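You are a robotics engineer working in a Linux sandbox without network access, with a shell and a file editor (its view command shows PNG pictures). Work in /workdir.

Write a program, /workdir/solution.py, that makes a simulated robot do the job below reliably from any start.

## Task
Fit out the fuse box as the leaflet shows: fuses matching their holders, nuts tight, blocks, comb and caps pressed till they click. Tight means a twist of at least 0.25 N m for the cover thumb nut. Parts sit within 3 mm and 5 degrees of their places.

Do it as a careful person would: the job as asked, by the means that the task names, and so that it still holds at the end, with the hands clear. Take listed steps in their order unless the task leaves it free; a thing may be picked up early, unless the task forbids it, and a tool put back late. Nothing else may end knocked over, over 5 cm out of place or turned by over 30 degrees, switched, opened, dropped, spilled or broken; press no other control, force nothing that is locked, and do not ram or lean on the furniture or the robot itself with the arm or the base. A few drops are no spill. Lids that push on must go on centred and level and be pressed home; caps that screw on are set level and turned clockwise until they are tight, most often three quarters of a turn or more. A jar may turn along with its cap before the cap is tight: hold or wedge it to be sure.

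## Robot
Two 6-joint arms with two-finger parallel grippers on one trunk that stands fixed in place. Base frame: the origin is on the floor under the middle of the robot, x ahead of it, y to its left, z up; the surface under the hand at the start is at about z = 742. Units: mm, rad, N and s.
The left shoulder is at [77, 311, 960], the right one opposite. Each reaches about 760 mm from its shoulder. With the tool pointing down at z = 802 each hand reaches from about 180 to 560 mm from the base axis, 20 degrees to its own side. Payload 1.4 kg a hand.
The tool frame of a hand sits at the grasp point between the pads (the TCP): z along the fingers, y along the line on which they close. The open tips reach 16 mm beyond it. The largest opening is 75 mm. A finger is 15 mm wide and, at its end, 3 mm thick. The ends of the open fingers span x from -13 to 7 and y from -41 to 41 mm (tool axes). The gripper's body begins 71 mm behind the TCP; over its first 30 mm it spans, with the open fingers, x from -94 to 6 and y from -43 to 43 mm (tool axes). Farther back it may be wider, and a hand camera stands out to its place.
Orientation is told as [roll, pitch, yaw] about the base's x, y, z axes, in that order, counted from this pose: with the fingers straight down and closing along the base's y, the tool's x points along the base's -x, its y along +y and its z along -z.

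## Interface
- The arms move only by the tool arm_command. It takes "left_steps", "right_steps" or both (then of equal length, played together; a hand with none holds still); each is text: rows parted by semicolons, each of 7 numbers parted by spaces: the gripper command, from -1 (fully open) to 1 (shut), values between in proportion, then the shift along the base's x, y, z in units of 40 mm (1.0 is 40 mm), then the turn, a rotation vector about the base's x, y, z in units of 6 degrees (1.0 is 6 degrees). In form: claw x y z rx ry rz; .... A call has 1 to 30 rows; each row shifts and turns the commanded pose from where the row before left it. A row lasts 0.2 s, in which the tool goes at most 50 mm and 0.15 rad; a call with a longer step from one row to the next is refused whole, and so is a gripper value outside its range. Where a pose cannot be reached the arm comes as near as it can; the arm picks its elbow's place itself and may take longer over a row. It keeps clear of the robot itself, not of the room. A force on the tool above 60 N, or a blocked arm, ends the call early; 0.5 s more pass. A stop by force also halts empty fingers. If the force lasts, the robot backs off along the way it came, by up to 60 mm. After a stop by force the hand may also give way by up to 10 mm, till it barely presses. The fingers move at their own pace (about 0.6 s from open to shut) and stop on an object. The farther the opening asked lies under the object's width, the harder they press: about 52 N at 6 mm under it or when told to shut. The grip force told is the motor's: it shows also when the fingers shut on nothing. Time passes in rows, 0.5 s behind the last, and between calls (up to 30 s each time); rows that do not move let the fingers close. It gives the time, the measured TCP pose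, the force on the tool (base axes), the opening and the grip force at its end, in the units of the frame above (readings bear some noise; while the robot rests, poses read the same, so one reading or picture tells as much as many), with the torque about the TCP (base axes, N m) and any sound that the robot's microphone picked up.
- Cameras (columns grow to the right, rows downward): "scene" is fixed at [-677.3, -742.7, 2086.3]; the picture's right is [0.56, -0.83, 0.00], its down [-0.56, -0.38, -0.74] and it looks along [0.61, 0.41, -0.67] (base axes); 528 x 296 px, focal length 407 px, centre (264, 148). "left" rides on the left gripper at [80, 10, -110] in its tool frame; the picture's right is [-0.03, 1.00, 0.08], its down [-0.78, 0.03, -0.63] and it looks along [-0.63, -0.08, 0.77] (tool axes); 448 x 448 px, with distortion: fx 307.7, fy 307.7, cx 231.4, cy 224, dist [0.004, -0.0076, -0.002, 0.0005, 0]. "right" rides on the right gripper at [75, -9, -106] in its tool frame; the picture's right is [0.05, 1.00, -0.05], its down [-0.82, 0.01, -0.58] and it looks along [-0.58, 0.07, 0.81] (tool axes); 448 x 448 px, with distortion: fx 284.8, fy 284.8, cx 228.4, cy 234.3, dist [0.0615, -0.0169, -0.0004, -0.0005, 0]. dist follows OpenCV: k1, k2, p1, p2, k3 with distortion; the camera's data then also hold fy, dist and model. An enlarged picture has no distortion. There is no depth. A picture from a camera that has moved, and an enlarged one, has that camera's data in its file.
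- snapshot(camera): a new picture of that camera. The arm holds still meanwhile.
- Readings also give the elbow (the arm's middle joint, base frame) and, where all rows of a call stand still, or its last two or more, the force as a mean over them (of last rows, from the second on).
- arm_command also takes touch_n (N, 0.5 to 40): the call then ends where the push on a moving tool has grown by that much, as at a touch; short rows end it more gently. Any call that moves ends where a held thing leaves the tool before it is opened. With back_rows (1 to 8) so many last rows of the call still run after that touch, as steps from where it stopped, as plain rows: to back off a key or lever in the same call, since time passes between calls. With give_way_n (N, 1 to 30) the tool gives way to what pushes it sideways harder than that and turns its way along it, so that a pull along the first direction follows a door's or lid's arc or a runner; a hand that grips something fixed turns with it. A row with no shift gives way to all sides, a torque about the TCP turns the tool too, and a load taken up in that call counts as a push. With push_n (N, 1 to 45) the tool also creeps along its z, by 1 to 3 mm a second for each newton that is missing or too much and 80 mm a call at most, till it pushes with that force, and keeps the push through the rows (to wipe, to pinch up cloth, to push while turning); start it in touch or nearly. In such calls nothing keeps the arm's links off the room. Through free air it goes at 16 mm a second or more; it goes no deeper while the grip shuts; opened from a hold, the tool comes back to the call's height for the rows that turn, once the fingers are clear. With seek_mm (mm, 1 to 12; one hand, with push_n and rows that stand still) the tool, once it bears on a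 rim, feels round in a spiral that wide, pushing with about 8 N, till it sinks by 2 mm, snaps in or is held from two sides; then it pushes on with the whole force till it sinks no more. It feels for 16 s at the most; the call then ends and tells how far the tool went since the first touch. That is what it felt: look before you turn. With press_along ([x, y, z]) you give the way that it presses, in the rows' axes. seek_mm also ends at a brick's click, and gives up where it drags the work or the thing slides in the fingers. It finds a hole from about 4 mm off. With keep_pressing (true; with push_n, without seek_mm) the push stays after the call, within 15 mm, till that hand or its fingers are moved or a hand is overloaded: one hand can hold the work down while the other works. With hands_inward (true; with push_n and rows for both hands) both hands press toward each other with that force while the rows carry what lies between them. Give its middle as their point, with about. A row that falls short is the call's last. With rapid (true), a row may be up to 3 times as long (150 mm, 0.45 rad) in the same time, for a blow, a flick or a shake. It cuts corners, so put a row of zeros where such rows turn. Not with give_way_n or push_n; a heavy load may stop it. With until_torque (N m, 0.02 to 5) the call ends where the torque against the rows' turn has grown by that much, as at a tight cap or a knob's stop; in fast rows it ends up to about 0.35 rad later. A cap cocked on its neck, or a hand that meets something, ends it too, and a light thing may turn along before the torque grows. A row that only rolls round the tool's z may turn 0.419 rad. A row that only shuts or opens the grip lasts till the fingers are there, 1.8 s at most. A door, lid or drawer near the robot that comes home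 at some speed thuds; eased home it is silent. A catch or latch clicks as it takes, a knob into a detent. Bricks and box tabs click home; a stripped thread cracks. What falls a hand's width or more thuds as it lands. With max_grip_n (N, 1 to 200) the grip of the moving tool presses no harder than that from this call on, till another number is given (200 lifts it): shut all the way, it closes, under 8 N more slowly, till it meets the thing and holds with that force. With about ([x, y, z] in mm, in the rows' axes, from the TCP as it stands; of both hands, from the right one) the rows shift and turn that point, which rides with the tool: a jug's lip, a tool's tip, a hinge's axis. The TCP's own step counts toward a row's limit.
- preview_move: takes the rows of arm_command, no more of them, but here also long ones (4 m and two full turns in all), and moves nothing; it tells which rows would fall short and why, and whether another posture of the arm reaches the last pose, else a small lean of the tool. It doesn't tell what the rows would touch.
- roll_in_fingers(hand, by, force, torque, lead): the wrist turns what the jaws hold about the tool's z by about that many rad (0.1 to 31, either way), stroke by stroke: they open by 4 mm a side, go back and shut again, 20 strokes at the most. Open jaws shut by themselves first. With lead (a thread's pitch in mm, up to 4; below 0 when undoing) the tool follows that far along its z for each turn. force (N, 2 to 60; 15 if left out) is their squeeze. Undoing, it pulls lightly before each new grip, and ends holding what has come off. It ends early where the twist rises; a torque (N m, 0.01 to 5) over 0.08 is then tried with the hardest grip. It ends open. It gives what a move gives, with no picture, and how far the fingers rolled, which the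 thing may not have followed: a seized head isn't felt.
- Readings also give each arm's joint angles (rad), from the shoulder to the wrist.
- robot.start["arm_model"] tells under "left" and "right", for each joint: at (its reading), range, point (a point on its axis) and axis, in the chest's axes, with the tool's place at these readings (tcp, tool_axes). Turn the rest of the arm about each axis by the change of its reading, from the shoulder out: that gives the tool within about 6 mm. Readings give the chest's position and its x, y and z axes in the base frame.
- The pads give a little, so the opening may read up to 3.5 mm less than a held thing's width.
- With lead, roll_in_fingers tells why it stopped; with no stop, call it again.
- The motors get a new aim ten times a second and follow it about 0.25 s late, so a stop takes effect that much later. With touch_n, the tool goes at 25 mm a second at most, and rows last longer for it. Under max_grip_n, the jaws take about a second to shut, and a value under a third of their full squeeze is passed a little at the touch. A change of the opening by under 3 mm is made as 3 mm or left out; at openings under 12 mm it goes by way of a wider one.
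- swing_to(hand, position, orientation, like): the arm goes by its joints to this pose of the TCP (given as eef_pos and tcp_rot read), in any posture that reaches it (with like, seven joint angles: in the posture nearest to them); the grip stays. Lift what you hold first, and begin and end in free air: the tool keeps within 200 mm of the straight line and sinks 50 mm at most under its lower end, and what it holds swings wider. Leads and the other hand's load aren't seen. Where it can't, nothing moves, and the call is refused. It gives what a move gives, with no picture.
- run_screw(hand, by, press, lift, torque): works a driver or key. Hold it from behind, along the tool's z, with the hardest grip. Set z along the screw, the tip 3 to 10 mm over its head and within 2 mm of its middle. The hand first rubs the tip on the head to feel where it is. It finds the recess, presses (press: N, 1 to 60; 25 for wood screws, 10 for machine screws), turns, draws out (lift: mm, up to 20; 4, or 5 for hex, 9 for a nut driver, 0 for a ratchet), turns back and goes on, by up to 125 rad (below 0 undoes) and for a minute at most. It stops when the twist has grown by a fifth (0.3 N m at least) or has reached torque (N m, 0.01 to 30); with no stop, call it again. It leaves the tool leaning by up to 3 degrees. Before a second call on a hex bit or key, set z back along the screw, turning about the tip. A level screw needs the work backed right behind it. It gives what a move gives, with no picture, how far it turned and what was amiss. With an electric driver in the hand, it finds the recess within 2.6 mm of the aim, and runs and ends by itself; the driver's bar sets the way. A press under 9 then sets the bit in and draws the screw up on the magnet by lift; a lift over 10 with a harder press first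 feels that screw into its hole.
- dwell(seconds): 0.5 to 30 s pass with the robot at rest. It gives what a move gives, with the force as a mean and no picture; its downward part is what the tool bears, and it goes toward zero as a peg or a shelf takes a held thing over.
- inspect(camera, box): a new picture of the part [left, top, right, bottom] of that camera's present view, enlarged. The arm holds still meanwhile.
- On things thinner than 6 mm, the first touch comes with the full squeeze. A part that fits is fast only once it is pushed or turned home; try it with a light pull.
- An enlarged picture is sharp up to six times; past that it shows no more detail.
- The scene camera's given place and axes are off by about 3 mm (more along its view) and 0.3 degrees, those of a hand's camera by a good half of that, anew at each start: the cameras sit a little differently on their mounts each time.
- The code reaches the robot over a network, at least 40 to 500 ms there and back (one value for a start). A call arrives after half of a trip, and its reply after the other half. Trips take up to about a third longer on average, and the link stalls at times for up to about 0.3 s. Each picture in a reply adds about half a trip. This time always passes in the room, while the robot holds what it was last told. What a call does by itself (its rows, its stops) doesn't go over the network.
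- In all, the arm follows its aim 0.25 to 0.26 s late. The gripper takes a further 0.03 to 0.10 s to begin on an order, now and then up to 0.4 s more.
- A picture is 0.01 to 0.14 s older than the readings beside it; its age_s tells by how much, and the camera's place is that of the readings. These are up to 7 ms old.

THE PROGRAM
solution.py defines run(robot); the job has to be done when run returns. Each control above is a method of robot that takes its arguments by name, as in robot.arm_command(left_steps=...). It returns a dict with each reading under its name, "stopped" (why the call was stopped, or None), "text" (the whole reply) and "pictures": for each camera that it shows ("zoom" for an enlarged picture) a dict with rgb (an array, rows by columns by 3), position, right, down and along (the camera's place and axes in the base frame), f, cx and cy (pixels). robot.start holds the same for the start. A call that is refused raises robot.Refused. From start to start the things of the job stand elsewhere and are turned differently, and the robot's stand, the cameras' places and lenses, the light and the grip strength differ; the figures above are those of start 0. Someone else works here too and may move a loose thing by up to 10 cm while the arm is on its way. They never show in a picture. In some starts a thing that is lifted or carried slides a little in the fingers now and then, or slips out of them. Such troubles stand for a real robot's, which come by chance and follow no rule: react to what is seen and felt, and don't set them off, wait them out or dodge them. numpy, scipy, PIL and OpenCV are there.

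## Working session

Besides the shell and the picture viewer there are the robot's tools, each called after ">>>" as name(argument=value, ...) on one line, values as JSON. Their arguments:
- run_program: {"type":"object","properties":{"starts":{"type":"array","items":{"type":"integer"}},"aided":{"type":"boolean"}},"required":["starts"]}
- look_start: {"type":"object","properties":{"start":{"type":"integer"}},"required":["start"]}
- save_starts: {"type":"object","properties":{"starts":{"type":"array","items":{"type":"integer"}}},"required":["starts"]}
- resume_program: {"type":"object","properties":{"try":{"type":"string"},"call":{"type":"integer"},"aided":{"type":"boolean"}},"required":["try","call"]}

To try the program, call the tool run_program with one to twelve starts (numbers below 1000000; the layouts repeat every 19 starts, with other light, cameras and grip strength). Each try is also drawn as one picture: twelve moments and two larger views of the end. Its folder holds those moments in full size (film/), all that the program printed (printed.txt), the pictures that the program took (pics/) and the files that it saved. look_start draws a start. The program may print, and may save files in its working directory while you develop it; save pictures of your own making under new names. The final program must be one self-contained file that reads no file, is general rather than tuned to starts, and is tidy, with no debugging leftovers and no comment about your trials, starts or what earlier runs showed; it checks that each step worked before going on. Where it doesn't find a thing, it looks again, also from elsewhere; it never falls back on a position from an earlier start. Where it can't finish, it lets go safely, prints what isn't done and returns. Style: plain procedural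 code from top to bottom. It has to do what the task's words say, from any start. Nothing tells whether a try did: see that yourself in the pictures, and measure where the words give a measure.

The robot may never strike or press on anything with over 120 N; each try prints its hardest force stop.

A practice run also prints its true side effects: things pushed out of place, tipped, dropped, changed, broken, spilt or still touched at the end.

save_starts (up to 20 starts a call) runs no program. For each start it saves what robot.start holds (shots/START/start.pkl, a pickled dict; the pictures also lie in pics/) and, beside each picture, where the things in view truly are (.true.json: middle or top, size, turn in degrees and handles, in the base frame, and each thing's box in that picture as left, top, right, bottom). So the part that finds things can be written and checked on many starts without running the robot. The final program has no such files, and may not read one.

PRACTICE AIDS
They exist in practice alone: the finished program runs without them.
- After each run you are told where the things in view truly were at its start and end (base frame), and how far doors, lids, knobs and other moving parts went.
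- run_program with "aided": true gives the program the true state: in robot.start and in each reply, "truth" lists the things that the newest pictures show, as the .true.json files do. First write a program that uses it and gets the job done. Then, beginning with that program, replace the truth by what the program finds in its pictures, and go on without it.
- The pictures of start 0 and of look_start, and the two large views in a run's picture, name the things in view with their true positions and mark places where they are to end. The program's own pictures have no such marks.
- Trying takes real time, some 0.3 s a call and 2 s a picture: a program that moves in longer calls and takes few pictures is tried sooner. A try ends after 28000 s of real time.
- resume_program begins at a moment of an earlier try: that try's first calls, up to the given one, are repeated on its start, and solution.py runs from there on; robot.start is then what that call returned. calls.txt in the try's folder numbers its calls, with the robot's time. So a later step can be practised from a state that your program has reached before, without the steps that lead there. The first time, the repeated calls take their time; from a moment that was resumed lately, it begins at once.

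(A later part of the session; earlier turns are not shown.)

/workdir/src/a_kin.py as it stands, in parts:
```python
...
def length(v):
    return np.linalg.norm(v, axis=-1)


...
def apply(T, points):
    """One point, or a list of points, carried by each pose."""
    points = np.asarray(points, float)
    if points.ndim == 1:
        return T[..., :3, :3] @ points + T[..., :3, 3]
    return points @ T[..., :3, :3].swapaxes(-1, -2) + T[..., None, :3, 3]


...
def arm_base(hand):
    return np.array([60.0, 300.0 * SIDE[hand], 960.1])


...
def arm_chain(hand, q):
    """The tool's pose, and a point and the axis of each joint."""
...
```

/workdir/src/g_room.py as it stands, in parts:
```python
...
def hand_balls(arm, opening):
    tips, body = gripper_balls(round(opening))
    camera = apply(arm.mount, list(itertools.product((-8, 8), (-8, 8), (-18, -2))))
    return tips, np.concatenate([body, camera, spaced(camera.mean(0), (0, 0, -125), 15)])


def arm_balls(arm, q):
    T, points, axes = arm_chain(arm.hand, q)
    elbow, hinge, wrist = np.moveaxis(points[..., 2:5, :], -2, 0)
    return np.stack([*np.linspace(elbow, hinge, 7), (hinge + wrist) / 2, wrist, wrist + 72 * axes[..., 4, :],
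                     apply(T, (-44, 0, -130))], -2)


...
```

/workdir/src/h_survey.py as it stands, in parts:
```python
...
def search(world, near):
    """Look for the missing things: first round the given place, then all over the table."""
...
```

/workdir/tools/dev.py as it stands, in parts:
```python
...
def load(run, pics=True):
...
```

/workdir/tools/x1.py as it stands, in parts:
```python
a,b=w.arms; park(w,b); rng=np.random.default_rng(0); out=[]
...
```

```bash
cd /workdir && cat src/j_hands.py src/k_mount.py src/l_job.py; cat tools/dev_solution.py
```

```text
# ---------------------------------------------------------------------------
# Picking up, putting down, handing over and dragging
# ---------------------------------------------------------------------------
IN_HAND_SPREAD = (2, 3, 2, 2, 1, 2)


def way_up(world, arm, T, straight):
    """Poses from T up till the hand is clear. Past the straight part it tips outward, which keeps it within reach."""
    heights = np.array([0, straight, *np.arange(straight + 15, 140, 15)])
    tipping = np.cross(unit((T[:3, 3] - arm_base(arm.hand)) * (1, 1, 0)), EZ)
    poses = pose(rot(tipping, np.maximum(heights - straight, 0) / 450) @ T[:3, :3], T[:3, 3] + np.outer(heights, EZ))
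    q, room = joints_for(arm, poses)
    free = clearance(arm, q, max(arm.gap, arm.opening), surroundings(world, arm.held), HAND_BALL, load=load_of(arm)) > 5
    last = np.append(free & (heights > 35), True).argmax()
    return poses[(np.arange(len(poses)) <= last) & ((room > 0.01) | (heights == 0))]


def come_over(world, arm, T, straight=12):
    """Bring the hand over the pose T. Returns the way down, which ends the straight part above it."""
    park(world, other_arm(world, arm))
    way = way_up(world, arm, T, straight)[::-1]
    if len(way) < 2:
        raise Trouble(f"that is out of the {arm.hand} arm's reach")
    travel(world, arm, joints_for(arm, way[0])[0])
    settle(world, arm, way[0], 2)
    return way[:-1]


def withdraw(world, arm, straight=12):
    steer(world, arm, way_up(world, arm, tool_pose(arm), straight), 0.35)


def close_on(world, arm, thing, grip, width):
    set_opening(world, arm, 0, max_grip_n=25 if thing.kind == "fuse" else 200)
    log(thing, 'closed', arm.gap, width, difference(thing.T @ grip, tool_pose(arm)) / (DEG, DEG, DEG, 1, 1, 1))
    if not min(width - 4.5, 0.7 * width) < arm.gap < width + 2.5:
        raise Trouble(f"the fingers closed to {arm.gap:.1f} mm, not on the {name_of(thing)}")
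    return nudged(grip, difference(thing.T @ grip, tool_pose(arm)) * (0, 1, 0, 1, 0, 1))


def let_go(world, arm, spare):
    arm.held = None
    set_opening(world, arm, arm.gap + 2 + spare)


def check_grip(world, arm):
    """See how the held thing sits in the fingers."""
    thing, solids = arm.held, solids_of(arm.held)
    look = [close_up(world, arm, apply(thing.T, corners_of(solids)))]
    fit = fit_edges(look, solids, thing.T, bodies_of(world, thing), IN_HAND_SPREAD, (6, 3, 1.5, 1), tool_pose(arm))
    log(thing, 'in hand', fit.support, difference(arm.grasp, inverse(fit.T) @ tool_pose(arm)) / (DEG, DEG, DEG, 1, 1, 1), draw=(look, solids, fit.T))
    if fit.support > 0.5:
        arm.grasp, thing.T = inverse(fit.T) @ tool_pose(arm), fit.T


def pick_up(world, thing, leg):
    """Take the thing from the table. Returns False if a last look shows that it lies otherwise than planned."""
    arm, maps = leg.arm, surroundings(world)
    arm.opening = min(leg.width + 35, FULL_OPENING)
    way = come_over(world, arm, leg.start @ leg.grip)
    examine(world, arm, thing, leg.start)
    if thing.T is None or length(difference(leg.start, thing.T) * (60, 60, 60, 1, 1, 1)) > 8:
        return False
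    T = thing.T @ leg.grip
    spare = max([7] + [s for s in (12, 20) if clearance(arm, joints_for(arm, T)[0], leg.width + s, maps, EASY) > 0])
    set_opening(world, arm, leg.width + spare)
    way = thing.T @ inverse(leg.start) @ way
    steer(world, arm, way)
    settle(world, arm, way[-1], 1.2)
    settle(world, arm, T, 0.8, 4)
    arm.grasp, arm.held = close_on(world, arm, thing, leg.grip, leg.width), thing
    withdraw(world, arm)
    check_grip(world, arm)
    return True


def put_down(world, arm, place):
    thing = arm.held
    come_over(world, arm, place @ arm.grasp)
    check_grip(world, arm)
    T = place @ arm.grasp
    steer(world, arm, way_up(world, arm, T, 12)[:0:-1])
    settle(world, arm, shift(5 * EZ) @ T, 1.2)
    steer(world, arm, [shift(-2 * EZ) @ T], 0.1)
    let_go(world, arm, 10)
    thing.T = laid_flat(world, thing, thing.T)
    withdraw(world, arm)
    set_opening(world, arm, arm.gap + 25)
    examine(world, arm, thing, thing.T)


def hand_over(world, giver, leg):
    thing, taker = giver.held, other_arm(world, giver)
    travel(world, giver, joints_for(giver, leg.start @ giver.grasp)[0])
    check_grip(world, giver)
    taker.opening = leg.width + 14
    travel(world, taker, joints_for(taker, thing.T @ leg.grip @ shift(-40 * EZ))[0])
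    looks = [close_up(world, arm, apply(thing.T, corners_of(solids_of(thing)))) for arm in (taker, giver)]
    fit = fit_edges(looks, solids_of(thing), thing.T, [], [3] * 6, (6, 3, 2))
    log(thing, 'offered', fit.support, difference(thing.T, fit.T) / (DEG, DEG, DEG, 1, 1, 1), draw=(looks, solids_of(thing), fit.T))
    thing.T = fit_edges(looks[:1], solids_of(thing), fit.T, [], [0.7] * 6, (2, 1)).T
    offset = inverse(tool_pose(giver)) @ thing.T
    giver.grasp = inverse(offset)
    for back, tolerance in ((18, 1.2), (0, 0.7)):
        settle(world, taker, thing.T @ leg.grip @ shift(-back * EZ), tolerance)
    taker.grasp = close_on(world, taker, thing, leg.grip, leg.width)
    taker.held = thing
    let_go(world, giver, 8)
    steer(world, giver, tool_pose(giver) @ shift(np.outer((-15, -30, -45), EZ)))
    park(world, giver)
    check_grip(world, taker)


def drag(world, thing, move, points, opening=0):
    """Slide a thing over the table with the fingertips, set down at the first of these points that suits."""
    heading = math.atan2(move[1], move[0])
    turns = np.array(list(itertools.product(range(0, 360, 180 if opening else 15), range(0, 66, 5),
                                            range(0, 360, 180 if opening else 15)))) * DEG
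    frames = spin(EZ, heading) @ pose(Rotation.from_euler("ZYZ", turns).as_matrix() @ TOOL_DOWN) @ shift(-14 * EZ)
    before, after, options = surroundings(world), surroundings(world, thing), []
    for (k, point), arm in itertools.product(enumerate(points), world.arms):
        T = shift(point) @ frames
        T = shift(spaced(0 * move, move, 20))[:, None] @ T[arm_joints(arm.hand, T)[1] > -0.05]
        if T.size:
            q, room = joints_for(arm, T)
            free = (clearance(arm, q[0], opening, before) > 0) & (clearance(arm, q, opening, after).min(0) > 0)
            costs = np.where(free, strain(room.min(0)) + 3 * T[0, :, 2, 2] + 0.2 * k, np.inf)
            options.append((costs.min(), arm, T[:, costs.argmin()]))
    cost, arm, path = min(options, key=lambda option: option[0], default=(np.inf, None, None))
    if cost == np.inf:
        raise Trouble(f"no finger can get behind the {name_of(thing)}")
    arm.opening = opening
    steer(world, arm, come_over(world, arm, path[0]))
    settle(world, arm, path[0], 1, 4)
    steer(world, arm, path, 0.15)
    return arm


# ---------------------------------------------------------------------------
# Seating a part, with the other hand's camera watching from the side
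# ---------------------------------------------------------------------------
CLICKING = ("isolator", "holder", "comb", "cap")
# A part that sinks to within this height of its seat under a light push has found its way in
ENTERED = {"isolator": 11, "holder": 11, "comb": 7, "cover": 3, "nut": 16, "fuse": 12, "cap": 10}


def assembly(world):
    """The box and all that is seated in it, as the solids of one body."""
    return solids_of(world.box) + [solid(apply(t.seat, s.corners), s.paint, s.trust)
                                   for t in world.things if t.seat is not None for s in solids_of(t)]


def note_box(world, T):
    world.box.T = laid_flat(world, world.box, T)
    for thing in world.things:
        if thing.seat is not None:
            thing.T = world.box.T @ thing.seat


def watch(world, arm, thing, seat):
    """Bring the other hand's camera to where it sees the part and its seat from another side than this hand's does."""
    observer = other_arm(world, arm)
    outline = outline_points(thing)
    outline = outline[outline[:, 2] < 12]
    points = np.concatenate([apply(T, outline[::len(outline) // 12]) for T in (thing.T, world.box.T @ seat)])
    own = unit(true_camera(arm, arm.errors, arm.q)[:3, 3] - points.mean(0))

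    def dislike(directions):
        return 1.5 * (unit(directions[:, :2]) @ unit(own[:2])) ** 2 + 4 * (directions[:, 2] - 0.55) ** 2

    observer.opening = FULL_OPENING
    travel(world, observer, viewpoint(world, observer, points, dislike, 300 if thing.kind == "cover" else 220, thing))


def measure(world, arms, thing, spread):
    """The box's pose and the part's as the first arm has them. Each camera takes its bearings from the box."""
    fixed, solids = assembly(world), solids_of(thing)
    points = apply(thing.T, corners_of(solids))
    views = [close_up(world, arm, [*points, *(points - 15 * EZ)], 30 if thing.kind in ROUND else 15) for arm in arms]
    boxes = [fit_edges([view], fixed, world.box.T, [(solids, thing.T)], (0.3, 0.3, 0.8, 4, 4, 1.5), (5, 2.5, 1.2))
             for view in views]
    for view, box in zip(views, boxes):
        view.camera = boxes[0].T @ inverse(box.T) @ view.camera
        view.hiding = [(fixed, boxes[0].T)]  # dev
    part = fit_edges(views, solids, thing.T, [(fixed, boxes[0].T)], spread, (5, 2.5, 1.2, 0.8), tool_pose(arms[0]))
    log(thing, 'measure', *[b.support for b in boxes], difference(world.box.T, boxes[0].T)[2:] / (DEG, 1, 1, 1), part.support, difference(thing.T, part.T) / (DEG, DEG, DEG, 1, 1, 1), draw=(views, solids, part.T))
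    if max(box.support for box in boxes) < 0.35:
        raise Trouble("the box is not where it was")
    note_box(world, max(boxes, key=lambda box: box.support * box.seen).T)
    return boxes[0].T, part


def line_up(world, arms, seat, height, tolerance, rounds):
    """Bring the held part this high over its seat, as seen. Returns the tool's pose with the part on the seat."""
    arm, thing = arms[0], arms[0].held
    for _ in range(rounds):
        box, part = measure(world, arms, thing, IN_HAND_SPREAD)
        arm.grasp = inverse(part.T) @ tool_pose(arm)
        T = box @ seat @ arm.grasp
        off = apply(part.T, corners_of(solids_of(thing))) - apply(box @ seat, corners_of(solids_of(thing)) + height * EZ)
        log(thing, 'off', difference(box @ seat, part.T) / (DEG, DEG, DEG, 1, 1, 1), world.settled[-1])
        if length(off * (1, 1, 0.3))[corners_of(solids_of(thing))[:, 2] < 12].max() < tolerance:
            break
        settle(world, arm, shift(height * box[:3, 2]) @ T, 0.7 * tolerance, 10, inverse(arm.grasp)[:3, 3])
    return T


def height_over(arm, T):
    return apply(tool_pose(arm), PAD_Z * EZ)[2] - apply(T, PAD_Z * EZ)[2]


def bear_down(world, arm, T, force):
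    """Push straight down with this force from the pose T."""
    play(world, arm, [leaning(arm, joints_for(arm, T)[0], -force * EZ) + arm.bias], 0.2, 2)


def lower(world, arm, T):
    """Lower the hand towards T till it bears lightly on something. Returns the height that is left."""
    for height in spaced(height_over(arm, T), 0, 5)[1:]:
        steer(world, arm, [shift(height * EZ) @ T], 0.06)
        if height_over(arm, T) > height + 2.5:
            bear_down(world, arm, shift(height * EZ) @ T, 3)
            if height_over(arm, T) > height + 2.5:
                break
    log(arm.held, 'lowered', (apply(tool_pose(arm), PAD_Z * EZ) - apply(T, PAD_Z * EZ)) @ world.box.T[:3, :3], arm.force)
    return height_over(arm, T)


def press(world, arm):
    """Push harder and harder till something clicks."""
    T = tool_pose(arm)
    for force in range(9, 52, 7):
        if not world.clicks:
            bear_down(world, arm, T, force)
            log(None, 'press', force, (tool_pose(arm)[:3, 3] - T[:3, 3]) @ world.box.T[:3, :3], arm.force, arm.gap)
    bear_down(world, arm, shift(-4 * bool(world.clicks) * EZ) @ T, 0)


def tighten(world, arm, thing, seat):
    raise SystemExit


def check_seated(world, arm, thing, seat):
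    thing.T = world.box.T @ seat
    box, part = measure(world, [arm, other_arm(world, arm)], thing, [2] * 6)
    off = difference(box @ seat, part.T)
    log(thing, 'SEATED?', world.clicks, off / (DEG, DEG, DEG, 1, 1, 1))
    if part.support < 0.4 or length(off[3:]) > 2.2 or length(off[:2]) > 4 * DEG:
        raise Trouble(f"the {name_of(thing)} is not on its seat")
    thing.seat = seat


def mount(world, arm, seat):
    thing, both = arm.held, [arm, other_arm(world, arm)]
    height = STRAIGHT[thing.kind] * world.size
    beside = shift({"holder": 4 * EX}.get(thing.kind, 0 * EX)) @ seat
    way = come_over(world, arm, world.box.T @ beside @ arm.grasp, height)
    box, part = measure(world, both[:1], thing, IN_HAND_SPREAD)
    arm.grasp = inverse(part.T) @ tool_pose(arm)
    steer(world, arm, way_up(world, arm, box @ beside @ arm.grasp, height + 4)[:0:-1])
    watch(world, arm, thing, seat)
    world.clicks = 0
    for _ in range(5):
        T = line_up(world, both, seat, height, 0.65 if thing.kind in ROUND else 1.1, 3)
        if lower(world, arm, T) < ENTERED[thing.kind] * world.size:
            break
        line_up(world, both, seat, height, 1000, 1)  # dev
        steer(world, arm, [shift(height * EZ) @ T])
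    else:
        raise Trouble(f"the {name_of(thing)} does not go in")
    line_up(world, both, seat, height, 1000, 1)  # dev
    if thing.kind in CLICKING:
        press(world, arm)
    elif thing.kind == "nut":
        checkpoint(world)  # dev
        tighten(world, arm, thing, seat)
    let_go(world, arm, 4 if thing.kind == "comb" else 7)
    withdraw(world, arm)
    check_seated(world, arm, thing, seat)


# ---------------------------------------------------------------------------
# The job
# ---------------------------------------------------------------------------
def steps_of(world):
    """The parts in the leaflet's order, each with its seat."""
    def parts(kind):
        return sorted((t for t in world.things if t.kind == kind), key=lambda t: (*world.box.colour, None).index(t.colour))

    slots = (1, 2, 3, 4)
    places = {"isolator": (0,), "holder": slots, "comb": (0,), "cover": (0,), "nut": (-1, 1), "fuse": slots, "cap": slots}
    return [(thing, seat_of(world, thing, place)) for kind in places for thing, place in zip(parts(kind), places[kind])]


def next_leg(world, thing, seat, keep_free):
    grips = grips_of(thing.kind, thing.size)
    if pick_costs(world, thing, grips)[1].min() == np.inf:
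        return leg_aside(world, thing, slanted_grips(world, thing), keep_free)
    return leg_aside(world, thing, grips, keep_free) if seat is None else leg_to_seat(world, thing, seat)


def deliver(world, thing, seat=None, keep_free=()):
    """Bring a part to its seat, or without one to a handy place."""
    for _ in range(12):
        if thing.T is None:
            search(world, last_seen)
        last_seen = centre_of(thing)
        checkpoint(world)  # dev
        leg = next_leg(world, thing, seat, keep_free)
        log(thing, 'LEG', leg.arm.hand, leg.cost, 'table' if leg.end is not None else 'hand' if leg.taken else 'seat', math.acos(min(1, -(leg.start @ leg.grip)[2, 2])) / DEG)
        if leg.cost == np.inf:
            raise Trouble("no way")
        elif not pick_up(world, thing, leg):
            continue
        elif leg.end is None:
            if leg.taken:
                hand_over(world, leg.arm, leg.taken)
            return mount(world, other_arm(world, leg.arm) if leg.taken else leg.arm, leg.seat)
        else:
            put_down(world, leg.arm, leg.end)
            if seat is None:
                return


def do_job(world):
    for thing, seat in steps_of(world):
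        if thing.seat is None:
            deliver(world, thing, seat)
import sys,os; sys.path[:0]=['/workdir/tools']
from sv import *
from dev import Rec
import lib,traceback
def run(robot):
    cv2.setNumThreads(1); LOG[0]=open('log.txt','w'); PICS[0]=0; robot=ROBOT[0]=Rec(robot)
    ck=open('/workdir/ck.txt').read().split() if robot.start['time']>0 else None
    try:
        if ck: w=pickle.load(open('/workdir/runs/'+ck[0],'rb')); w.robot=robot; robot.n=w.n
        else: w=new_world(robot); survey(w); checkpoint(w)
        if ck and ck[1:]: exec(open('/workdir/tools/'+ck[1]).read(),{**vars(lib),**globals(),'w':w})
        else: do_job(w)
    except BaseException as e:
        traceback.print_exc(file=LOG[0]); LOG[0].flush(); print(robot.n,repr(e)[:80])
    print(round(time.process_time()))
```

```bash
cd /workdir && cat src/d_find.py; cat tools/lib.py tools/sv.py tools/dev.py tools/ed.py tools/lg.sh; ls tools; ls runs | tail -20
```

```text
# ---------------------------------------------------------------------------
# Finding things by their colours
# ---------------------------------------------------------------------------
TINTS = ("table", "white", "grey", "black", "blue", "red", "green", "yellow", "orange", "wood", "hidden")
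HIDDEN = TINTS.index("hidden")
SHOWS_AS = {
    "white": {"white": 1, "grey": 0.5}, "grey": {"grey": 1, "black": 0.7, "table": 0.4, "blue": 0},
    "black": {"black": 1, "grey": 0.5, "table": -0.3}, "steel": {"white": 1, "grey": 1, "black": 0.5, "table": 0},
    "blue": {"blue": 1}, "red": {"red": 1, "orange": 0.5}, "green": {"green": 1}, "yellow": {"yellow": 1, "wood": 0},
    "orange": {"orange": 1, "red": 0.7}, "board": {"wood": 1, "orange": 0.5, "yellow": 0.5, "table": 0},
    "gloss": {"black": 1, "grey": 1, "white": 0.3, "table": -0.2},
    "pine": {"wood": 1, "yellow": 0.3, "white": 0.2}, "paper": {**dict.fromkeys(TINTS, 0), "white": 1, "table": -1},
}


def outline_mask(view, bodies, margin=0):
    """The pixels that these bodies (posed in the camera's frame) cover."""
    mask = np.zeros(view.image.shape[:2], np.uint8)
    for solids, T in bodies:
        for s in solids:
            corners = apply(T, s.corners)
            if corners[:, 2].max() > 1:
                cv2.fillConvexPoly(mask, cv2.convexHull(project(view, corners).clip(-3e4, 3e4).astype(np.int32)), 1)
    return cv2.dilate(mask, np.ones((2 * margin + 1,) * 2, np.uint8)) > 0


def tint_map(view):
    """The tint of each pixel, with a hidden border."""
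    hue, saturation, value = cv2.split(cv2.cvtColor(view.image * view.arm.gains, cv2.COLOR_RGB2HSV))
    hidden = outline_mask(view, view.riders)
    table = np.percentile(np.append(value[~hidden & ((saturation > 0.12) | (value < 130))], 100), 30)
    small = cv2.resize(np.where(hidden, table, np.minimum(value, 1.5 * table)).astype(np.uint8), None, fx=0.25, fy=0.25)
    around = cv2.resize(cv2.medianBlur(small, 2 * int(view.f / 50) + 1), value.shape[::-1])
    hue = (hue + 30) % 360 - 30
    vivid = saturation * value / (value + 12)
    tests = {
        "hidden": hidden,
        "blue": (hue > 205) & (hue < 255) & (vivid > 0.36), "green": (hue > 85) & (hue < 170) & (vivid > 0.25),
        "red": (hue < 10) & (vivid > 0.45), "orange": (hue < 28) & (vivid > 0.62),
        "yellow": (hue > 36) & (hue < 70) & (vivid > 0.52),
        "wood": (hue > 8) & (hue < 65) & (vivid > 0.13) & (value > 1.5 * table),
        "black": value < 0.68 * around, "white": (vivid < 0.22) & (value > 1.55 * table),
        "grey": (vivid < 0.4 * min(np.median(vivid[~hidden]), 0.25)) | ((hue > 170) & (hue < 280)),
    }
    tints = np.select(list(tests.values()), [TINTS.index(name) for name in tests]).astype(np.uint8)
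    tints[[0, -1]] = tints[:, [0, -1]] = HIDDEN
    return tints


@functools.lru_cache(None)
def colour_probes(kind, colour, size, rest):
    """For nine ways of looking at a resting thing: points on it and round it, and what each tint scores there."""
    solids = shape(kind, colour, size)
    T = resting_poses(kind, solids)[rest]
    names = [name for name in SHOWS_AS if any(s.paint == name for s in solids)]
    own = [max(SHOWS_AS[name], key=SHOWS_AS[name].get) for name in names if name != "black" or len(names) == 1]
    rules = [(SHOWS_AS[name], -1) for name in names] + [({tint: -1 for tint in own}, 1)]
    table = np.array([[rule.get(tint, other) for tint in TINTS[:HIDDEN]] + [0] for rule, other in rules], np.float32)
    cameras = np.array([rot(EZ, k * math.pi / 4) @ rot(EX, math.pi + 0.6 * (k > 0)) for k in range(9)])
    random, points, rows = np.random.default_rng(0), [], []
    for R in cameras:
        camera = pose(R, -450 * R[:, 2])
        seen = apply(inverse(camera) @ T, corners_of(solids))
        flat = seen[:, :2] / seen[:, 2:]
        step = math.sqrt(np.ptp(flat, axis=0).prod()) / 36
        grid = np.meshgrid(*(np.arange(a - 8 * step, b + 8 * step, step) for a, b in zip(flat.min(0), flat.max(0))), [1.0])
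        rays = np.concatenate(grid, -1)
        depth, _, paint, _ = cast(rays.reshape(-1, 3), [(solids, inverse(camera) @ T)])
        depth = depth.reshape(rays.shape[:2])
        away, nearest = ndimage.distance_transform_edt(np.isinf(depth), return_indices=True)
        groups = [(paint == PAINT[name]).all(1) for name in names] + [((away > 3) & (away < 8)).ravel()]
        chance = sum(group / math.sqrt(group.sum() + 5) for group in groups)
        picked = random.choice(len(chance), 130, replace=False, p=chance / chance.sum())
        points.append(apply(inverse(T) @ camera, (rays * depth[tuple(nearest)][..., None]).reshape(-1, 3)[picked]))
        rows.append(np.argmax(groups, 0)[picked])
    return Record(T=T, points=np.array(points, np.float32), rows=np.array(rows), table=table,
                  towards=-cameras[:, :, 2] @ T[:3, :3])


def tints_at(view, points):
    """The tints at points that are given in the camera's frame."""
    at = (project(view, points) + 0.5).clip(0, len(view.tints) - 1).astype(int)
    return view.tints[at[..., 1], at[..., 0]]


def clearness(view, points):
    """How much a view's word counts for at these points: more when it is near, enlarged and steep."""
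    towards = view.camera[:3, 3] - points
    return view.f * towards[..., 2] / length(towards) ** 2


def colour_scores(view, probes, poses):
    """How well the view's tints agree with a thing at each of these poses (up to 1), and the share that shows."""
    T = inverse(view.camera) @ poses
    way = (inverse(T)[:, :3, 3] @ probes.towards.T).argmax(1)
    tints = tints_at(view, apply(T.astype(np.float32), probes.points[way]))
    return probes.table[probes.rows[way], tints].mean(1), (tints != HIDDEN).mean(1)


def tint_plan(views, tints, height, step):
    """A plan of the table at this height: the share of views that see these tints in each cell; and the cells' places."""
    grid = np.array([[step, 0, 170], [0, step, -780], [0, 0, height], [0, 0, 1]])
    ballots = np.stack([np.isin(TINTS, tints), np.array(TINTS) != "hidden"], 1).astype(np.uint8)
    votes = np.zeros((1560 // step, 780 // step, 2))
    for view in views:
        lens = np.array([[view.f, 0, view.centre[0]], [0, view.f, view.centre[1]], [0, 0, 1]])
        votes += ballots[cv2.warpPerspective(view.tints, lens @ inverse(view.camera)[:3] @ grid, votes.shape[1::-1],
                                             flags=cv2.WARP_INVERSE_MAP | cv2.INTER_NEAREST, borderValue=HIDDEN)]
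    return votes[..., 0] / np.maximum(votes[..., 1], 1), grid


def leaflet_search(views, table_z):
    """The leaflet leans back from a line on the table, with white behind that line and none before or beside it."""
    shares, grid = tint_plan(views, ("white", "grey"), table_z, 5)
    probes = np.array([(x, y, np.sign(x)) for x in (-30, -8, 8, 30) for y in range(-180, 181, 20)]
                      + [(x, y, -1) for x in (5, 10, 15) for y in (-260, -235, 235, 260)])
    places = np.array(list(itertools.product(range(620, 920, 8), range(-400, 401, 16), [table_z], range(-45, 46, 3))))
    poses = pose(rot(EZ, places[:, 3] * DEG), places[:, :3])
    cells = ((apply(poses, probes)[..., :2] - grid[:2, 2]) / 5 + 0.5).astype(int).clip(0, np.array(shares.shape[::-1]) - 1)
    scores = shares[cells[..., 1], cells[..., 0]] @ probes[:, 2]
    return poses[scores.argmax()]


def colour_search(views, thing, rest, table_z, count):
    """The likeliest few places for a thing that rests on the table in this way."""
    probes = colour_probes(thing.kind, thing.colour, thing.size, rest)
    tints, anchor, step, turns = {
        "box": (("grey", "black"), (0, 0, RAIL_Z), 12, 24), "cover": (("white",), (82, 0, COVER_Z), 18, 24),
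        "rack": (("wood",), (0, 0, 20), 15, 24),
        "isolator": (("white",), (0, 0, 18), 9, 24), "holder": ((thing.colour,), (0, 0, 42), 7, 24),
        "comb": (("orange", "red"), (0, 0, 17), 5, 48), "fuse": ((thing.colour,), (0, 0, 19), 3, 24 if rest else 1),
    }.get(thing.kind, (("black", "grey"), (0, 0, 9), 4, 12 if rest else 1))
    anchor = apply(probes.T, np.array(anchor) * thing.size)
    shares, grid = tint_plan(views, tints, table_z + anchor[2], step)
    blobs, found = ndimage.label(shares > 0.3, np.ones((3, 3)))[0], []
    moves = np.array(list(itertools.product((0, -step, step), (0, -step, step), (0,), (0, -6 / turns, 6 / turns)[:turns])))

    def rated(places, witnesses):
        poses = pose(rot(EZ, places[:, 3]), places[:, :3]) @ shift(-anchor) @ probes.T
        score, share = np.mean([colour_scores(view, probes, poses) for view in witnesses], 0)
        return score / (0.7 * share + 0.3), poses

    for rows, columns in ndimage.value_indices(blobs, ignore_value=0).values():
        spots = np.stack([columns, rows, np.ones(len(rows))], 1) @ grid[:3].T
        worth = [(clearness(view, spots) * (tints_at(view, apply(inverse(view.camera), spots)) != HIDDEN)).mean()
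                 for view in views if len(spots) > 2]
        witnesses = [views[k] for k in np.argsort(worth)[::-1][:6] if worth[k] > 0.15]
        if not witnesses:
            continue
        places = np.array([(*spot, 2 * math.pi * k / turns) for spot in spots for k in range(turns)])
        scores = rated(places, witnesses[:3])[0]
        for _ in range(3):
            best = places[scores.argmax()]
            if scores.max() < 0.1:
                break
            scores[(length(places[:, :2] - best[:2]) < 4 * step) & (np.cos(places[:, 3] - best[3]) > 0.8)] = -1
            for fineness in (0.5, 0.5, 0.25, 0.12):
                fine, poses = rated(best + fineness * moves, witnesses)
                best = best + fineness * moves[fine.argmax()]
            found.append(Record(colour=fine.max(), T=poses[fine.argmax()], rest=rest, views=witnesses))
    return sorted((f for f in found if f.colour > 0.25), key=lambda f: -f.colour)[:count]
import glob as _g, sys as _s
_s.path[:0]=['/workdir/tools']
for _f in sorted(_g.glob('/workdir/src/*.py')): exec(compile(open(_f).read(),_f,'exec'))
from dev import load, decode, rundir
from mont import mont
np.set_printoptions(precision=2,suppress=True,linewidth=170)
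def campose(p):
    u,_,vt=np.linalg.svd(np.stack([p['right'],p['down'],p['along']],1)); return pose(u@vt,p['position'])
import time as _time
def _fmt(x):
    if isinstance(x,(float,np.floating)): return f'{x:.2f}'.replace('0.','.',1) if abs(x)<1 else f'{x:.1f}'
    if isinstance(x,np.ndarray): return '['+' '.join(f'{v:.0f}' if abs(v)>30 else f'{v:.1f}' for v in x.ravel())+']'
    return str(x)
PICS=[None]
def log(thing,*a,draw=None):
    tag=''
    if draw is not None and PICS[0] is not None:
        views,solids,T=draw; ims=[]
        for v in views:
            im=np.ascontiguousarray(v.image[:,:,::-1]); C=inverse(v.camera); e=edge_samples(v,solids,C@T,v.riders+[(s,C@P) for s,P in getattr(v,'hiding',[])],6)
            for u in e.at: im[int(round(u[1])),int(round(u[0]))]=(255,0,255)
            ims.append(im)
        PICS[0]+=1; tag=f'#{PICS[0]}'; cv2.imwrite(f'f{PICS[0]:03d}.jpg',np.hstack(ims),[cv2.IMWRITE_JPEG_QUALITY,92,cv2.IMWRITE_JPEG_SAMPLING_FACTOR,cv2.IMWRITE_JPEG_SAMPLING_FACTOR_444])
    print(getattr(ROBOT[0],'n',''), '' if thing is None else (thing.colour[0] if isinstance(thing.colour,str) else '')+thing.kind[:4],*map(_fmt,a),tag,file=LOG[0],flush=True)
LOG=[_s.stdout]; ROBOT=[None]
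def log_reply(r):
    ex=[k for k in r['text'].split('\n') if k.strip() and not k.startswith(('left_','right_','chest','time')) and 'joints allow' not in k]
    if ex: log(None,'>>',*ex)
def checkpoint(w):
    import pickle
    w.n=w.robot.n; pickle.dump(Record(**{**vars(w),'robot':None}),open(f'ck{w.n}.pkl','wb'))
from lib import *
import time,pickle,os
MIX=float(os.environ.get('MIX',0))
STARTS=(1,2,3,4,5,6,7,8,9,29,11,12)
def truth_of(L):
    out=[]
    for e in L:
        t=e[3].get('truth',[]); t=t['things'] if isinstance(t,dict) else t
        for a in t:
            old=[b for b in out if b['name']==a['name'] and (np.linalg.norm(np.subtract(a['centre'],b['centre']))<10 or not('cap' in a['name'] or 'nut' in a['name']))]
            for b in old: out.remove(b)
            out.append(a)
    return out
def survey_views(s):
    L=load(f'/workdir/runs/008_start{s}'); r=L[0][3]
    arms={h:Record(hand=h,errors=np.zeros(39),mount=inverse(read_pose(r,h))@campose(r['pictures'][h])) for h in HANDS}
    views=[]
    for n,name,kw,r in L:
        if 'left_eef_pos' in r: last=r
        if name=='inspect':
            p=r['pictures']['zoom']; a=arms[kw['camera']]; C=campose(p)
            views.append(Record(image=cv2.GaussianBlur(p['rgb'],(0,0),.7),f=p['f'],centre=np.array([p['cx'],p['cy']])-.5,camera=C,arm=a,q=(1-MIX)*arm_joints(a.hand,C@inverse(a.mount))[0]+MIX*read_joints(last,a.hand),riders=[(gripper_shape(75),inverse(a.mount))]))
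    for a in arms.values():
        px=np.concatenate([v.image[::4,::4].reshape(-1,3) for v in views if v.arm is a]); px=px[px.max(1)<245]; px=px[px.min(1)>np.percentile(px.min(1),92)]
        a.gains=1/np.median(px/px.mean(1,keepdims=True),0).astype(np.float32)
    for v in views: v.tints=tint_map(v)
    return arms,views,truth_of(L)
PAL=np.array([(70,50,40),(255,255,255),(130,130,140),(0,0,0),(0,0,255),(255,0,0),(0,200,0),(255,255,0),(255,120,0),(220,170,120),(90,0,90)],np.uint8)[:,::-1]
def bgr(v): return np.ascontiguousarray(v.image[:,:,::-1].clip(0,255).astype(np.uint8))
def draw(view,bodies,z=1):
    im=cv2.resize(bgr(view),None,fx=z,fy=z,interpolation=cv2.INTER_CUBIC); B=[(s,inverse(view.camera)@T) for s,T in bodies]
    for i,(s,T) in enumerate(B):
        e=edge_samples(view,s,T,B[:i]+B[i+1:]+view.riders,3)
        for u in e.at: cv2.circle(im,tuple(((u+.5)*z-.5).round().astype(int)),0 if z<2 else 1,(255,0,255),-1)
    return im
NAME={'box':'fuse box base','cover':'fuse box cover','rack':'fuse rack','isolator':'isolator block','holder':'{} fuse holder','fuse':'{} cartridge fuse','comb':'busbar comb','cap':'fuse cap','nut':'cover thumb nut','leaflet':'leaflet'}
def err(t,tr):
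    c=[np.array(a['centre']) for a in tr if a['name']==NAME[t.kind].format(t.colour)]
    if t.T is None: return np.full(3,999.)
    return min((centre_of(t)-a for a in c),key=length,default=np.full(3,np.nan))
def surveyed(d,tints=False):
    w,looks=pickle.load(open(d+'/survey.pkl','rb'))
    for v in itertools.chain(*looks):
        v.image=cv2.imdecode(v.image,1)
        if tints: v.tints=tint_map(v)
    return w,looks
def stage1(d):
    """world and looks after the first calibration (cached)"""
    import lib; from dev import Replay
    f=d+'/stage1.pkl'
    if not os.path.exists(f):
        class Stop(Exception): pass
        def stop(world,views,thorough): raise Stop(views)
        old=lib.find_in,lib.look_from; lib.find_in=stop; lib.look_from=lambda w,*a,**k:take_in(w,w.robot.arm_command()); w=new_world(Replay(d)); LOG[0]=open(os.devnull,'w')
        try: survey(w)
        except Stop as e: views=e.args[0]
        lib.find_in,lib.look_from=old; w.robot=None; LOG[0]=_sys.stdout
        for v in views: v.image=cv2.imencode('.jpg',v.image,[cv2.IMWRITE_JPEG_QUALITY,98,cv2.IMWRITE_JPEG_SAMPLING_FACTOR,cv2.IMWRITE_JPEG_SAMPLING_FACTOR_444])[1]; v.tints=None
        pickle.dump((w,views),open(f,'wb'))
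    w,views=pickle.load(open(f,'rb'))
    for v in views: v.image=cv2.imdecode(v.image,1)
    return w,with_tints(views)
import sys as _sys
def aligned(w,tr):
    """errors of the things after the best rigid match to the truth"""
    th=[t for t in w.things if t.T is not None and t.kind not in('leaflet','rack') and length(err(t,tr))<35]; A=np.array([centre_of(t) for t in th]); B=A-[err(t,tr) for t in th]
    R=Rotation.align_vectors(B-B.mean(0),A-A.mean(0))[0]; return th,R.apply(A-A.mean(0))-(B-B.mean(0)),pose(R.as_matrix(),B.mean(0))@shift(-A.mean(0))
import pickle, numpy as np, cv2, time
class Rec:
    """dev wrapper that logs every call"""
    def __init__(s, robot, name='log.pkl'):
        s.r=robot; s.start=robot.start; s.Refused=robot.Refused; s.f=open(name,'wb'); s.n=0
        s.put('start',{},robot.start)
    def put(s,name,kw,rep):
        d=dict(rep) if isinstance(rep,dict) else {'refused':str(rep)}
        if 'pictures' in d: d['pictures']={k:{a:(b if a!='rgb' else cv2.imencode('.jpg',b[:,:,::-1],[cv2.IMWRITE_JPEG_QUALITY,97,cv2.IMWRITE_JPEG_SAMPLING_FACTOR,cv2.IMWRITE_JPEG_SAMPLING_FACTOR_444])[1]) for a,b in v.items()} for k,v in d['pictures'].items()}
        d['wall']=time.time(); d['cpu']=time.process_time()
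        pickle.dump((s.n,name,kw,d),s.f); s.f.flush()
    def __getattr__(s,name):
        fn=getattr(s.r,name)
        def call(**kw):
            s.n+=1
            try: rep=fn(**kw)
            except s.r.Refused as e:
                s.put(name,kw,e); raise
            s.put(name,kw,rep); return rep
        return call
def rundir(run):
    import glob,os
    return run if isinstance(run,str) and os.path.isdir(run) else glob.glob(f'/workdir/runs/{int(run):03d}_*')[0]
def decode(v):
    if v['rgb'].ndim!=3: v['rgb']=cv2.imdecode(v['rgb'],1)[:,:,::-1].copy()
    return v
def load(run, pics=True):
    out=[]
    with open(rundir(run)+'/log.pkl','rb') as f:
        while True:
            try: e=pickle.load(f)
            except (EOFError,pickle.UnpicklingError): break
            if pics:
                for k,v in e[3].get('pictures',{}).items(): decode(v)
            out.append(e)
    return out
class Replay:
    """feeds logged replies back: arm calls return the last reading before the next picture"""
    class Refused(Exception): pass
    def __init__(s,run,first=0): s.L=load(run,False); s.start=s.L[0][3]; s.k=first
    def inspect(s,**kw):
        s.k+=1
        while s.L[s.k][1]!='inspect': s.k+=1
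        assert s.L[s.k][2]['camera']==kw['camera']
        return {'pictures':{'zoom':decode(dict(s.L[s.k][3]['pictures']['zoom']))}}
    def arm_command(s,**kw):
        k=s.k+1
        while k<len(s.L) and s.L[k][1]!='inspect': k+=1
        while 'left_eef_pos' not in s.L[k-1][3]: k-=1
        return s.L[k-1][3]
import glob
def sub(f,a,b):
    f=glob.glob(f'/workdir/src/{f}*')[0] if '/' not in f else f
    s=open(f).read(); assert s.count(a)==1,(f,a,s.count(a)); open(f,'w').write(s.replace(a,b))
def redef(name,text):
    """replace top-level function name (with decorators) by text"""
    import ast
    for f in glob.glob('/workdir/src/*.py'):
        s=open(f).read(); L=s.split('\n')
        for n in ast.parse(s).body:
            if isinstance(n,ast.FunctionDef) and n.name==name:
                a=min([n.lineno]+[d.lineno for d in n.decorator_list])-1
                new=text.strip('\n').split('\n') if text.strip() else []
                open(f,'w').write('\n'.join(L[:a]+new+L[n.end_lineno+(0 if new else 2):])); return
    raise KeyError(name)
#!/bin/bash
# lg.sh RUN FROM TO [regex]
cat /workdir/runs/$1*/log.txt | awk -v a=${2:-0} -v b=${3:-99999} '($1+0>=a && $1+0<=b) || ($1+0==0 && b==99999)' | grep -E "${4:-.}" | grep -v '^    ' | cut -c1-150
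__pycache__
ba.py
dev.py
dev_solution.py
ed.py
ex.py
kin1.py
lg.sh
lib.py
mkw.py
mont.py
plan_view.py
pshapes.py
survey0.py
sv.py
t_cal.py
t_find.py
t_lag.py
t_seat.py
x1.py
019_start101
020_start190
020_start191
020_start192
020_start193
020_start194
020_start195
020_start196
020_start197
020_start198
020_start199
021_start192
022_start192
023_start192
024_start192
025_start192
026_start192
027_start192
028_start192
029_start192
```

```bash
cd /workdir && cat > /tmp/p.py <<'E'
import sys; sys.path[:0]=['/workdir/tools']
from sv import *
import re
D=pickle.load(open('v/prev.pkl','rb'))
w=pickle.load(open('runs/028_start192/ck365.pkl','rb')); arm=w.arms[0]
def seg(P,a,b):
    t=np.clip(((P-a)@(b-a))/((b-a)@(b-a)),0,1); return length(P-a-t[:,None]*(b-a))
def feats(q):
    T,pts,ax=arm_chain('left',q); tips,body=hand_balls(arm,75)
    H=apply(T,np.concatenate([tips,body])); A=arm_balls(arm,q)[6:]
    base=arm_base('left')
    def d(fn): return min(fn(H).min()-11,fn(A).min()-45)
    return np.array([d(lambda P:seg(P,pts[1],pts[2])), d(lambda P:seg(P,base-300*EZ,base)), d(lambda P:length(P[:,:2])), d(lambda P:np.maximum(P[:,0],0)+np.maximum(P[:,2]-905,0))])
bad=[];ok=[]
for text,Q in D:
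    m=re.search(r"\(row (\d+): the arm would meet the robot's body",text); Q=np.array(Q)
    k=int(m.group(1))-1 if m else len(Q)
    if m: bad.append((Q[min(k,len(Q)-1)],feats(Q[min(k,len(Q)-1)])))
    ok+=[(q,feats(q)) for q in Q[:k]]
print(len(bad),len(ok))
for q,f in sorted(bad,key=lambda b:b[1][0]): print(q,f.round(0))
E
python3 /tmp/p.py; cat tools/x1.py
```

```text
103 3909
[-0.06 -0.4   2.48  1.28  0.18  1.86] [ 39.  58. 251. 124.]
[ 0.49 -0.14  2.42  0.88  0.04  0.11] [ 41.  63. 335. 158.]
[ 0.45  0.17  2.42  0.89 -0.22  0.02] [ 41.  64. 333. 150.]
[ 0.22 -0.64  2.68  0.99 -0.32  0.84] [ 41.  54. 214. 125.]
[-0.17 -0.01  2.51  0.77 -0.37 -0.32] [ 42.  58. 243. 154.]
[ 0.53 -0.32  2.56  0.65  0.4  -0.1 ] [ 42.  59. 361. 142.]
[ 0.15 -0.02  2.64  0.72 -0.79  0.31] [ 42.  57. 244. 150.]
[0.27 0.11 2.41 0.92 0.56 0.16] [ 42.  66. 341. 138.]
[-0.07 -0.56  2.55  1.08  0.02 -0.63] [ 43.  62. 287. 125.]
[-0.27 -0.11  2.38  1.01 -0.21 -0.21] [ 44.  71. 250. 153.]
[-0.69 -0.13  2.53  0.64 -0.    0.27] [ 47.  64. 198. 126.]
[-0.01 -0.16  2.7   0.59  0.08  0.52] [ 49.  53. 248. 106.]
[ 0.01 -0.29  2.72  0.44  0.49  0.33] [ 49.  44. 298. 104.]
[ 0.67 -0.21  2.63  0.48 -0.57  0.1 ] [ 50.  60. 328. 139.]
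[-0.06 -0.52  2.96  0.36 -0.88 -1.66] [ 51.  69. 216. 123.]
[-0.65 -0.08  2.51  0.65  0.84  0.15] [ 51.  69. 240. 167.]
[ 0.06 -0.51  2.96  0.3   0.18  1.43] [ 53.  71. 249. 155.]
[ 0.23 -0.64  2.76  0.9  -0.39  1.1 ] [ 54.  63. 213. 123.]
[ 0.36 -0.12  2.73  0.34  0.59  0.15] [ 55.  43. 334.  87.]
[-0.62 -0.53  2.83  0.28 -0.13 -0.02] [ 57.  48. 204.  95.]
[-0.65 -0.47  2.66  0.91  0.19 -1.07] [ 58.  68. 221. 116.]
[ 0.36 -0.41  2.59  1.01  0.17  1.73] [ 60.  76. 325. 128.]
[ 0.39 -0.12  2.51  0.83  0.23 -0.35] [ 63.  78. 371. 149.]
[-0.54 -0.05  2.6   0.52 -0.01 -0.27] [ 63.  69. 238. 141.]
[ 0.72  0.37  2.93 -0.52 -0.84  1.17] [ 65.  91. 316. 137.]
[ 0.43  0.19  2.26  1.    0.19 -0.  ] [ 66. 100. 372. 154.]
[-0.02 -0.55  2.82  0.66  0.38 -1.23] [ 66.  83. 298. 126.]
[-0.69  0.62  2.29  0.91  0.57  0.25] [ 69.  90. 241. 144.]
[-1.44 -0.28  2.91 -0.43  0.39 -0.88] [71. 94. 67. 60.]
[-0.1  -0.07  2.73  0.57  0.85 -0.57] [ 74.  90. 314. 142.]
[ 0.05 -0.41  2.75  0.69 -0.7  -1.11] [ 75.  85. 248. 134.]
[0.48 0.42 2.33 0.73 0.14 0.1 ] [ 81.  96. 367. 148.]
[ 0.05  0.1   2.76  0.17 -0.22  0.34] [ 82.  55. 264. 103.]
[ 0.47 -0.29  2.64  0.77 -0.3  -1.17] [ 85.  89. 344. 122.]
[-0.63 -0.15  2.76  0.61  0.66 -0.91] [ 85.  87. 234. 147.]
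[-0.59 -0.08  2.72  0.34 -0.08  0.63] [ 86.  87. 192.  66.]
[ 0.22 -0.24  2.57  0.83  0.27 -1.06] [ 88. 100. 354. 141.]
[-0.63 -0.24  2.74  0.33 -0.2   0.7 ] [ 89.  99. 177.  76.]
[-0.76 -0.18  2.43  0.94 -0.01 -0.89] [ 93. 111. 180. 141.]
[-0.06 -0.11  2.69  0.56 -0.04 -0.73] [ 94.  92. 299. 135.]
[ 0.28 -0.2   2.79  0.3   0.31 -1.41] [ 95. 117. 350. 152.]
[-0.69 -0.19  2.42  0.94  0.04  0.81] [ 96. 114. 167. 147.]
[-1.01  0.14  2.77  0.36  0.96 -0.95] [100. 109. 165. 118.]
[ 0.1   0.12  2.77  0.25 -0.   -1.2 ] [100.  95. 313. 150.]
[-0.58  0.12  2.46  0.61 -0.26  0.59] [103. 118. 187. 134.]
[ 0.46  0.9   2.75 -1.27  0.64 -1.78] [103. 114. 377. 157.]
[ 0.68  0.17  2.75  0.23 -0.57 -1.54] [105. 112. 362. 128.]
[-0.64 -0.13  2.61  0.65  0.02 -0.87] [105. 105. 205. 143.]
[ 0.77  0.56  2.24  1.22 -0.38  1.56] [108. 105. 346. 136.]
[ 0.85  0.18  2.73 -0.18  0.21  0.5 ] [108. 113. 388. 139.]
[ 0.79 -0.04  2.39  0.91  0.11  1.15] [109. 123. 386. 125.]
[ 0.3   0.58  2.72 -0.2   0.96 -1.41] [111. 142. 383. 136.]
[ 0.67  0.22  2.7   0.26 -0.43  1.29] [113. 123. 361. 155.]
[-0.86  0.31  2.23  0.68 -0.01  0.23] [116. 133. 175. 142.]
[-0.86  0.54  2.19  0.89  0.3   0.56] [116. 131. 181. 108.]
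[-0.5   0.16  2.68  0.37 -0.02 -1.03] [117.  98. 223. 148.]
[-0.89  0.1   2.36  0.63  0.07  0.61] [118. 134. 159. 111.]
[-1.21 -0.02  2.66 -0.35  0.58 -0.08] [122. 157. 119. 141.]
[-0.84  0.02  2.65  0.09  0.   -1.6 ] [123. 158. 193. 154.]
[-1.13  0.03  2.29  0.97  0.14 -0.91] [123. 140. 125.  95.]
[-1.48  0.26  2.13  0.78  0.74  0.17] [124. 150.  43.  96.]
[ 0.27  0.35  2.32  0.86  0.45 -0.56] [124. 133. 402. 150.]
[-0.53  0.    2.41  0.86 -0.13  1.34] [125. 137. 159. 142.]
[-0.75 -0.06  2.64  0.44  0.3   1.79] [126. 142. 144. 130.]
[ 0.14  0.27  2.64 -0.11  0.1   0.01] [126. 106. 354. 162.]
[ 1.1   0.52  2.28  0.7  -0.56  0.56] [127. 151. 427. 139.]
[-1.22  0.57  2.17  0.68  0.75  0.02] [128. 142. 118. 120.]
[-1.26  0.21  2.18  0.66  0.45  0.03] [130. 151. 107. 124.]
[-0.29  0.54  2.44  0.8   0.48 -1.24] [133.  92. 299. 150.]
[-0.24  0.63  2.4   0.8   0.57 -0.89] [133. 100. 312. 145.]
[-0.85  0.31  2.59 -0.2  -0.18 -1.19] [134. 174. 170. 160.]
[ 0.28  0.47  2.48  0.74 -0.54  1.24] [135.  98. 261. 157.]
[ 1.23  0.55  2.34  0.78 -0.89  0.83] [135. 154. 435.  96.]
[-1.2   0.09  2.34  0.44  0.31 -0.38] [138. 155. 121. 134.]
[-0.44  0.15  2.55  0.46 -0.86 -1.34] [141. 149. 187. 145.]
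[-0.43  0.41  2.42  0.75 -0.01 -1.38] [141.  97. 243. 151.]
[-0.87 -0.09  2.55  0.12 -0.35  1.15] [142. 182.  94. 130.]
[-1.19  0.09  2.52 -0.13  0.27 -1.36] [147. 190. 123. 130.]
[0.46 0.5  2.26 0.97 0.27 1.51] [147. 103. 376. 147.]
[-0.95  0.68  1.96  1.12  0.16 -0.54] [148. 147. 166. 153.]
[ 0.62  0.43  2.21  0.96 -0.07 -1.22] [152. 129. 415. 144.]
[-0.85  0.39  2.44  0.38  0.19 -1.54] [158. 173. 202. 153.]
[-1.25  1.21  1.17  1.29  0.76  0.21] [160. 287. 156. 155.]
[-0.67  0.47  2.43 -0.19 -0.38  0.25] [161. 172. 216. 160.]
[-1.22  0.49  2.38 -0.25  0.44 -0.72] [168. 224. 114. 125.]
[-0.88  0.17  2.17  0.85 -0.3  -0.81] [170. 188. 147. 145.]
[-0.85  0.62  1.92  1.35  0.63  1.94] [172. 170. 167. 158.]
[-0.65  0.58  2.22  0.34 -0.45  0.33] [173. 165. 191. 152.]
[-1.02  0.11  2.33  0.52 -0.02  0.99] [174. 204.  86.  92.]
[-0.98  0.04  2.26  0.57 -0.34 -0.78] [183. 204. 126. 139.]
[-1.02  0.36  2.2   0.48 -0.09  1.11] [188. 237.  73.  78.]
[-0.87  0.56  2.12  0.54 -0.21  1.72] [195. 236. 146. 142.]
[-1.04  0.55  2.09  0.44 -0.05 -0.4 ] [198. 205. 160. 156.]
[-0.98  0.33  1.91  0.97 -0.18  0.9 ] [199. 242.  96. 147.]
[-1.    0.59  2.02  0.54 -0.04 -1.38] [202. 271. 163. 162.]
[-1.52  0.54  1.74  1.31  0.85  1.44] [202. 246.  16.   9.]
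[-1.04  0.65  1.92  0.51 -0.03  0.08] [206. 221. 165. 156.]
[-1.04  0.63  1.81  1.02  0.07 -1.46] [207. 251. 160. 154.]
[-0.93  0.72  1.81  0.58 -0.01  1.07] [207. 308. 144. 143.]
[-1.37  0.8   1.37  1.29  0.58 -1.54] [207. 324. 130. 127.]
[-1.07  0.77  1.57  0.86  0.66  1.4 ] [207. 339. 170. 160.]
[-0.85  0.84  1.75  0.99  0.22  0.79] [207. 224. 159. 149.]
[-1.1   0.64  1.79  0.36  0.43  0.49] [207. 301. 160. 160.]
a,b=w.arms; park(w,b); rng=np.random.default_rng(0); out=[]
play(w,a,[arm_joints('left',pose(TOOL_DOWN,(400,200,900)))[0]],1,3)
while len(out)<150:
    T=pose(rot(EZ,rng.uniform(0,6.3))@rot(EY,rng.uniform(0,1.))@rot(EZ,rng.uniform(0,6.3))@TOOL_DOWN,(390,rng.uniform(-100,650),rng.uniform(745,900)))
    T=shift(np.outer(np.arange(24),(-10,0,0)))@T; Q,room=arm_joints('left',T); n=(room<.03).argmax() if room.min()<.03 else 24
    if n<14: continue
    Q=np.concatenate([np.linspace(a.command,Q[0],8)[:-1],Q[:n]]); T=arm_chain('left',Q)[0]
    rows=np.column_stack([np.full(len(Q)-1,1-2*a.opening/75),np.diff(T[:,:3,3],axis=0)/40,rotvec(T[1:,:3,:3]@T[:-1,:3,:3].swapaxes(1,2))/(6*DEG)])
    out.append((w.robot.preview_move(left_steps=';'.join(' '.join(f'{v:.5f}' for v in r) for r in rows))['text'],Q))
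pickle.dump(out,open('/workdir/v/prev.pkl','wb'))
```

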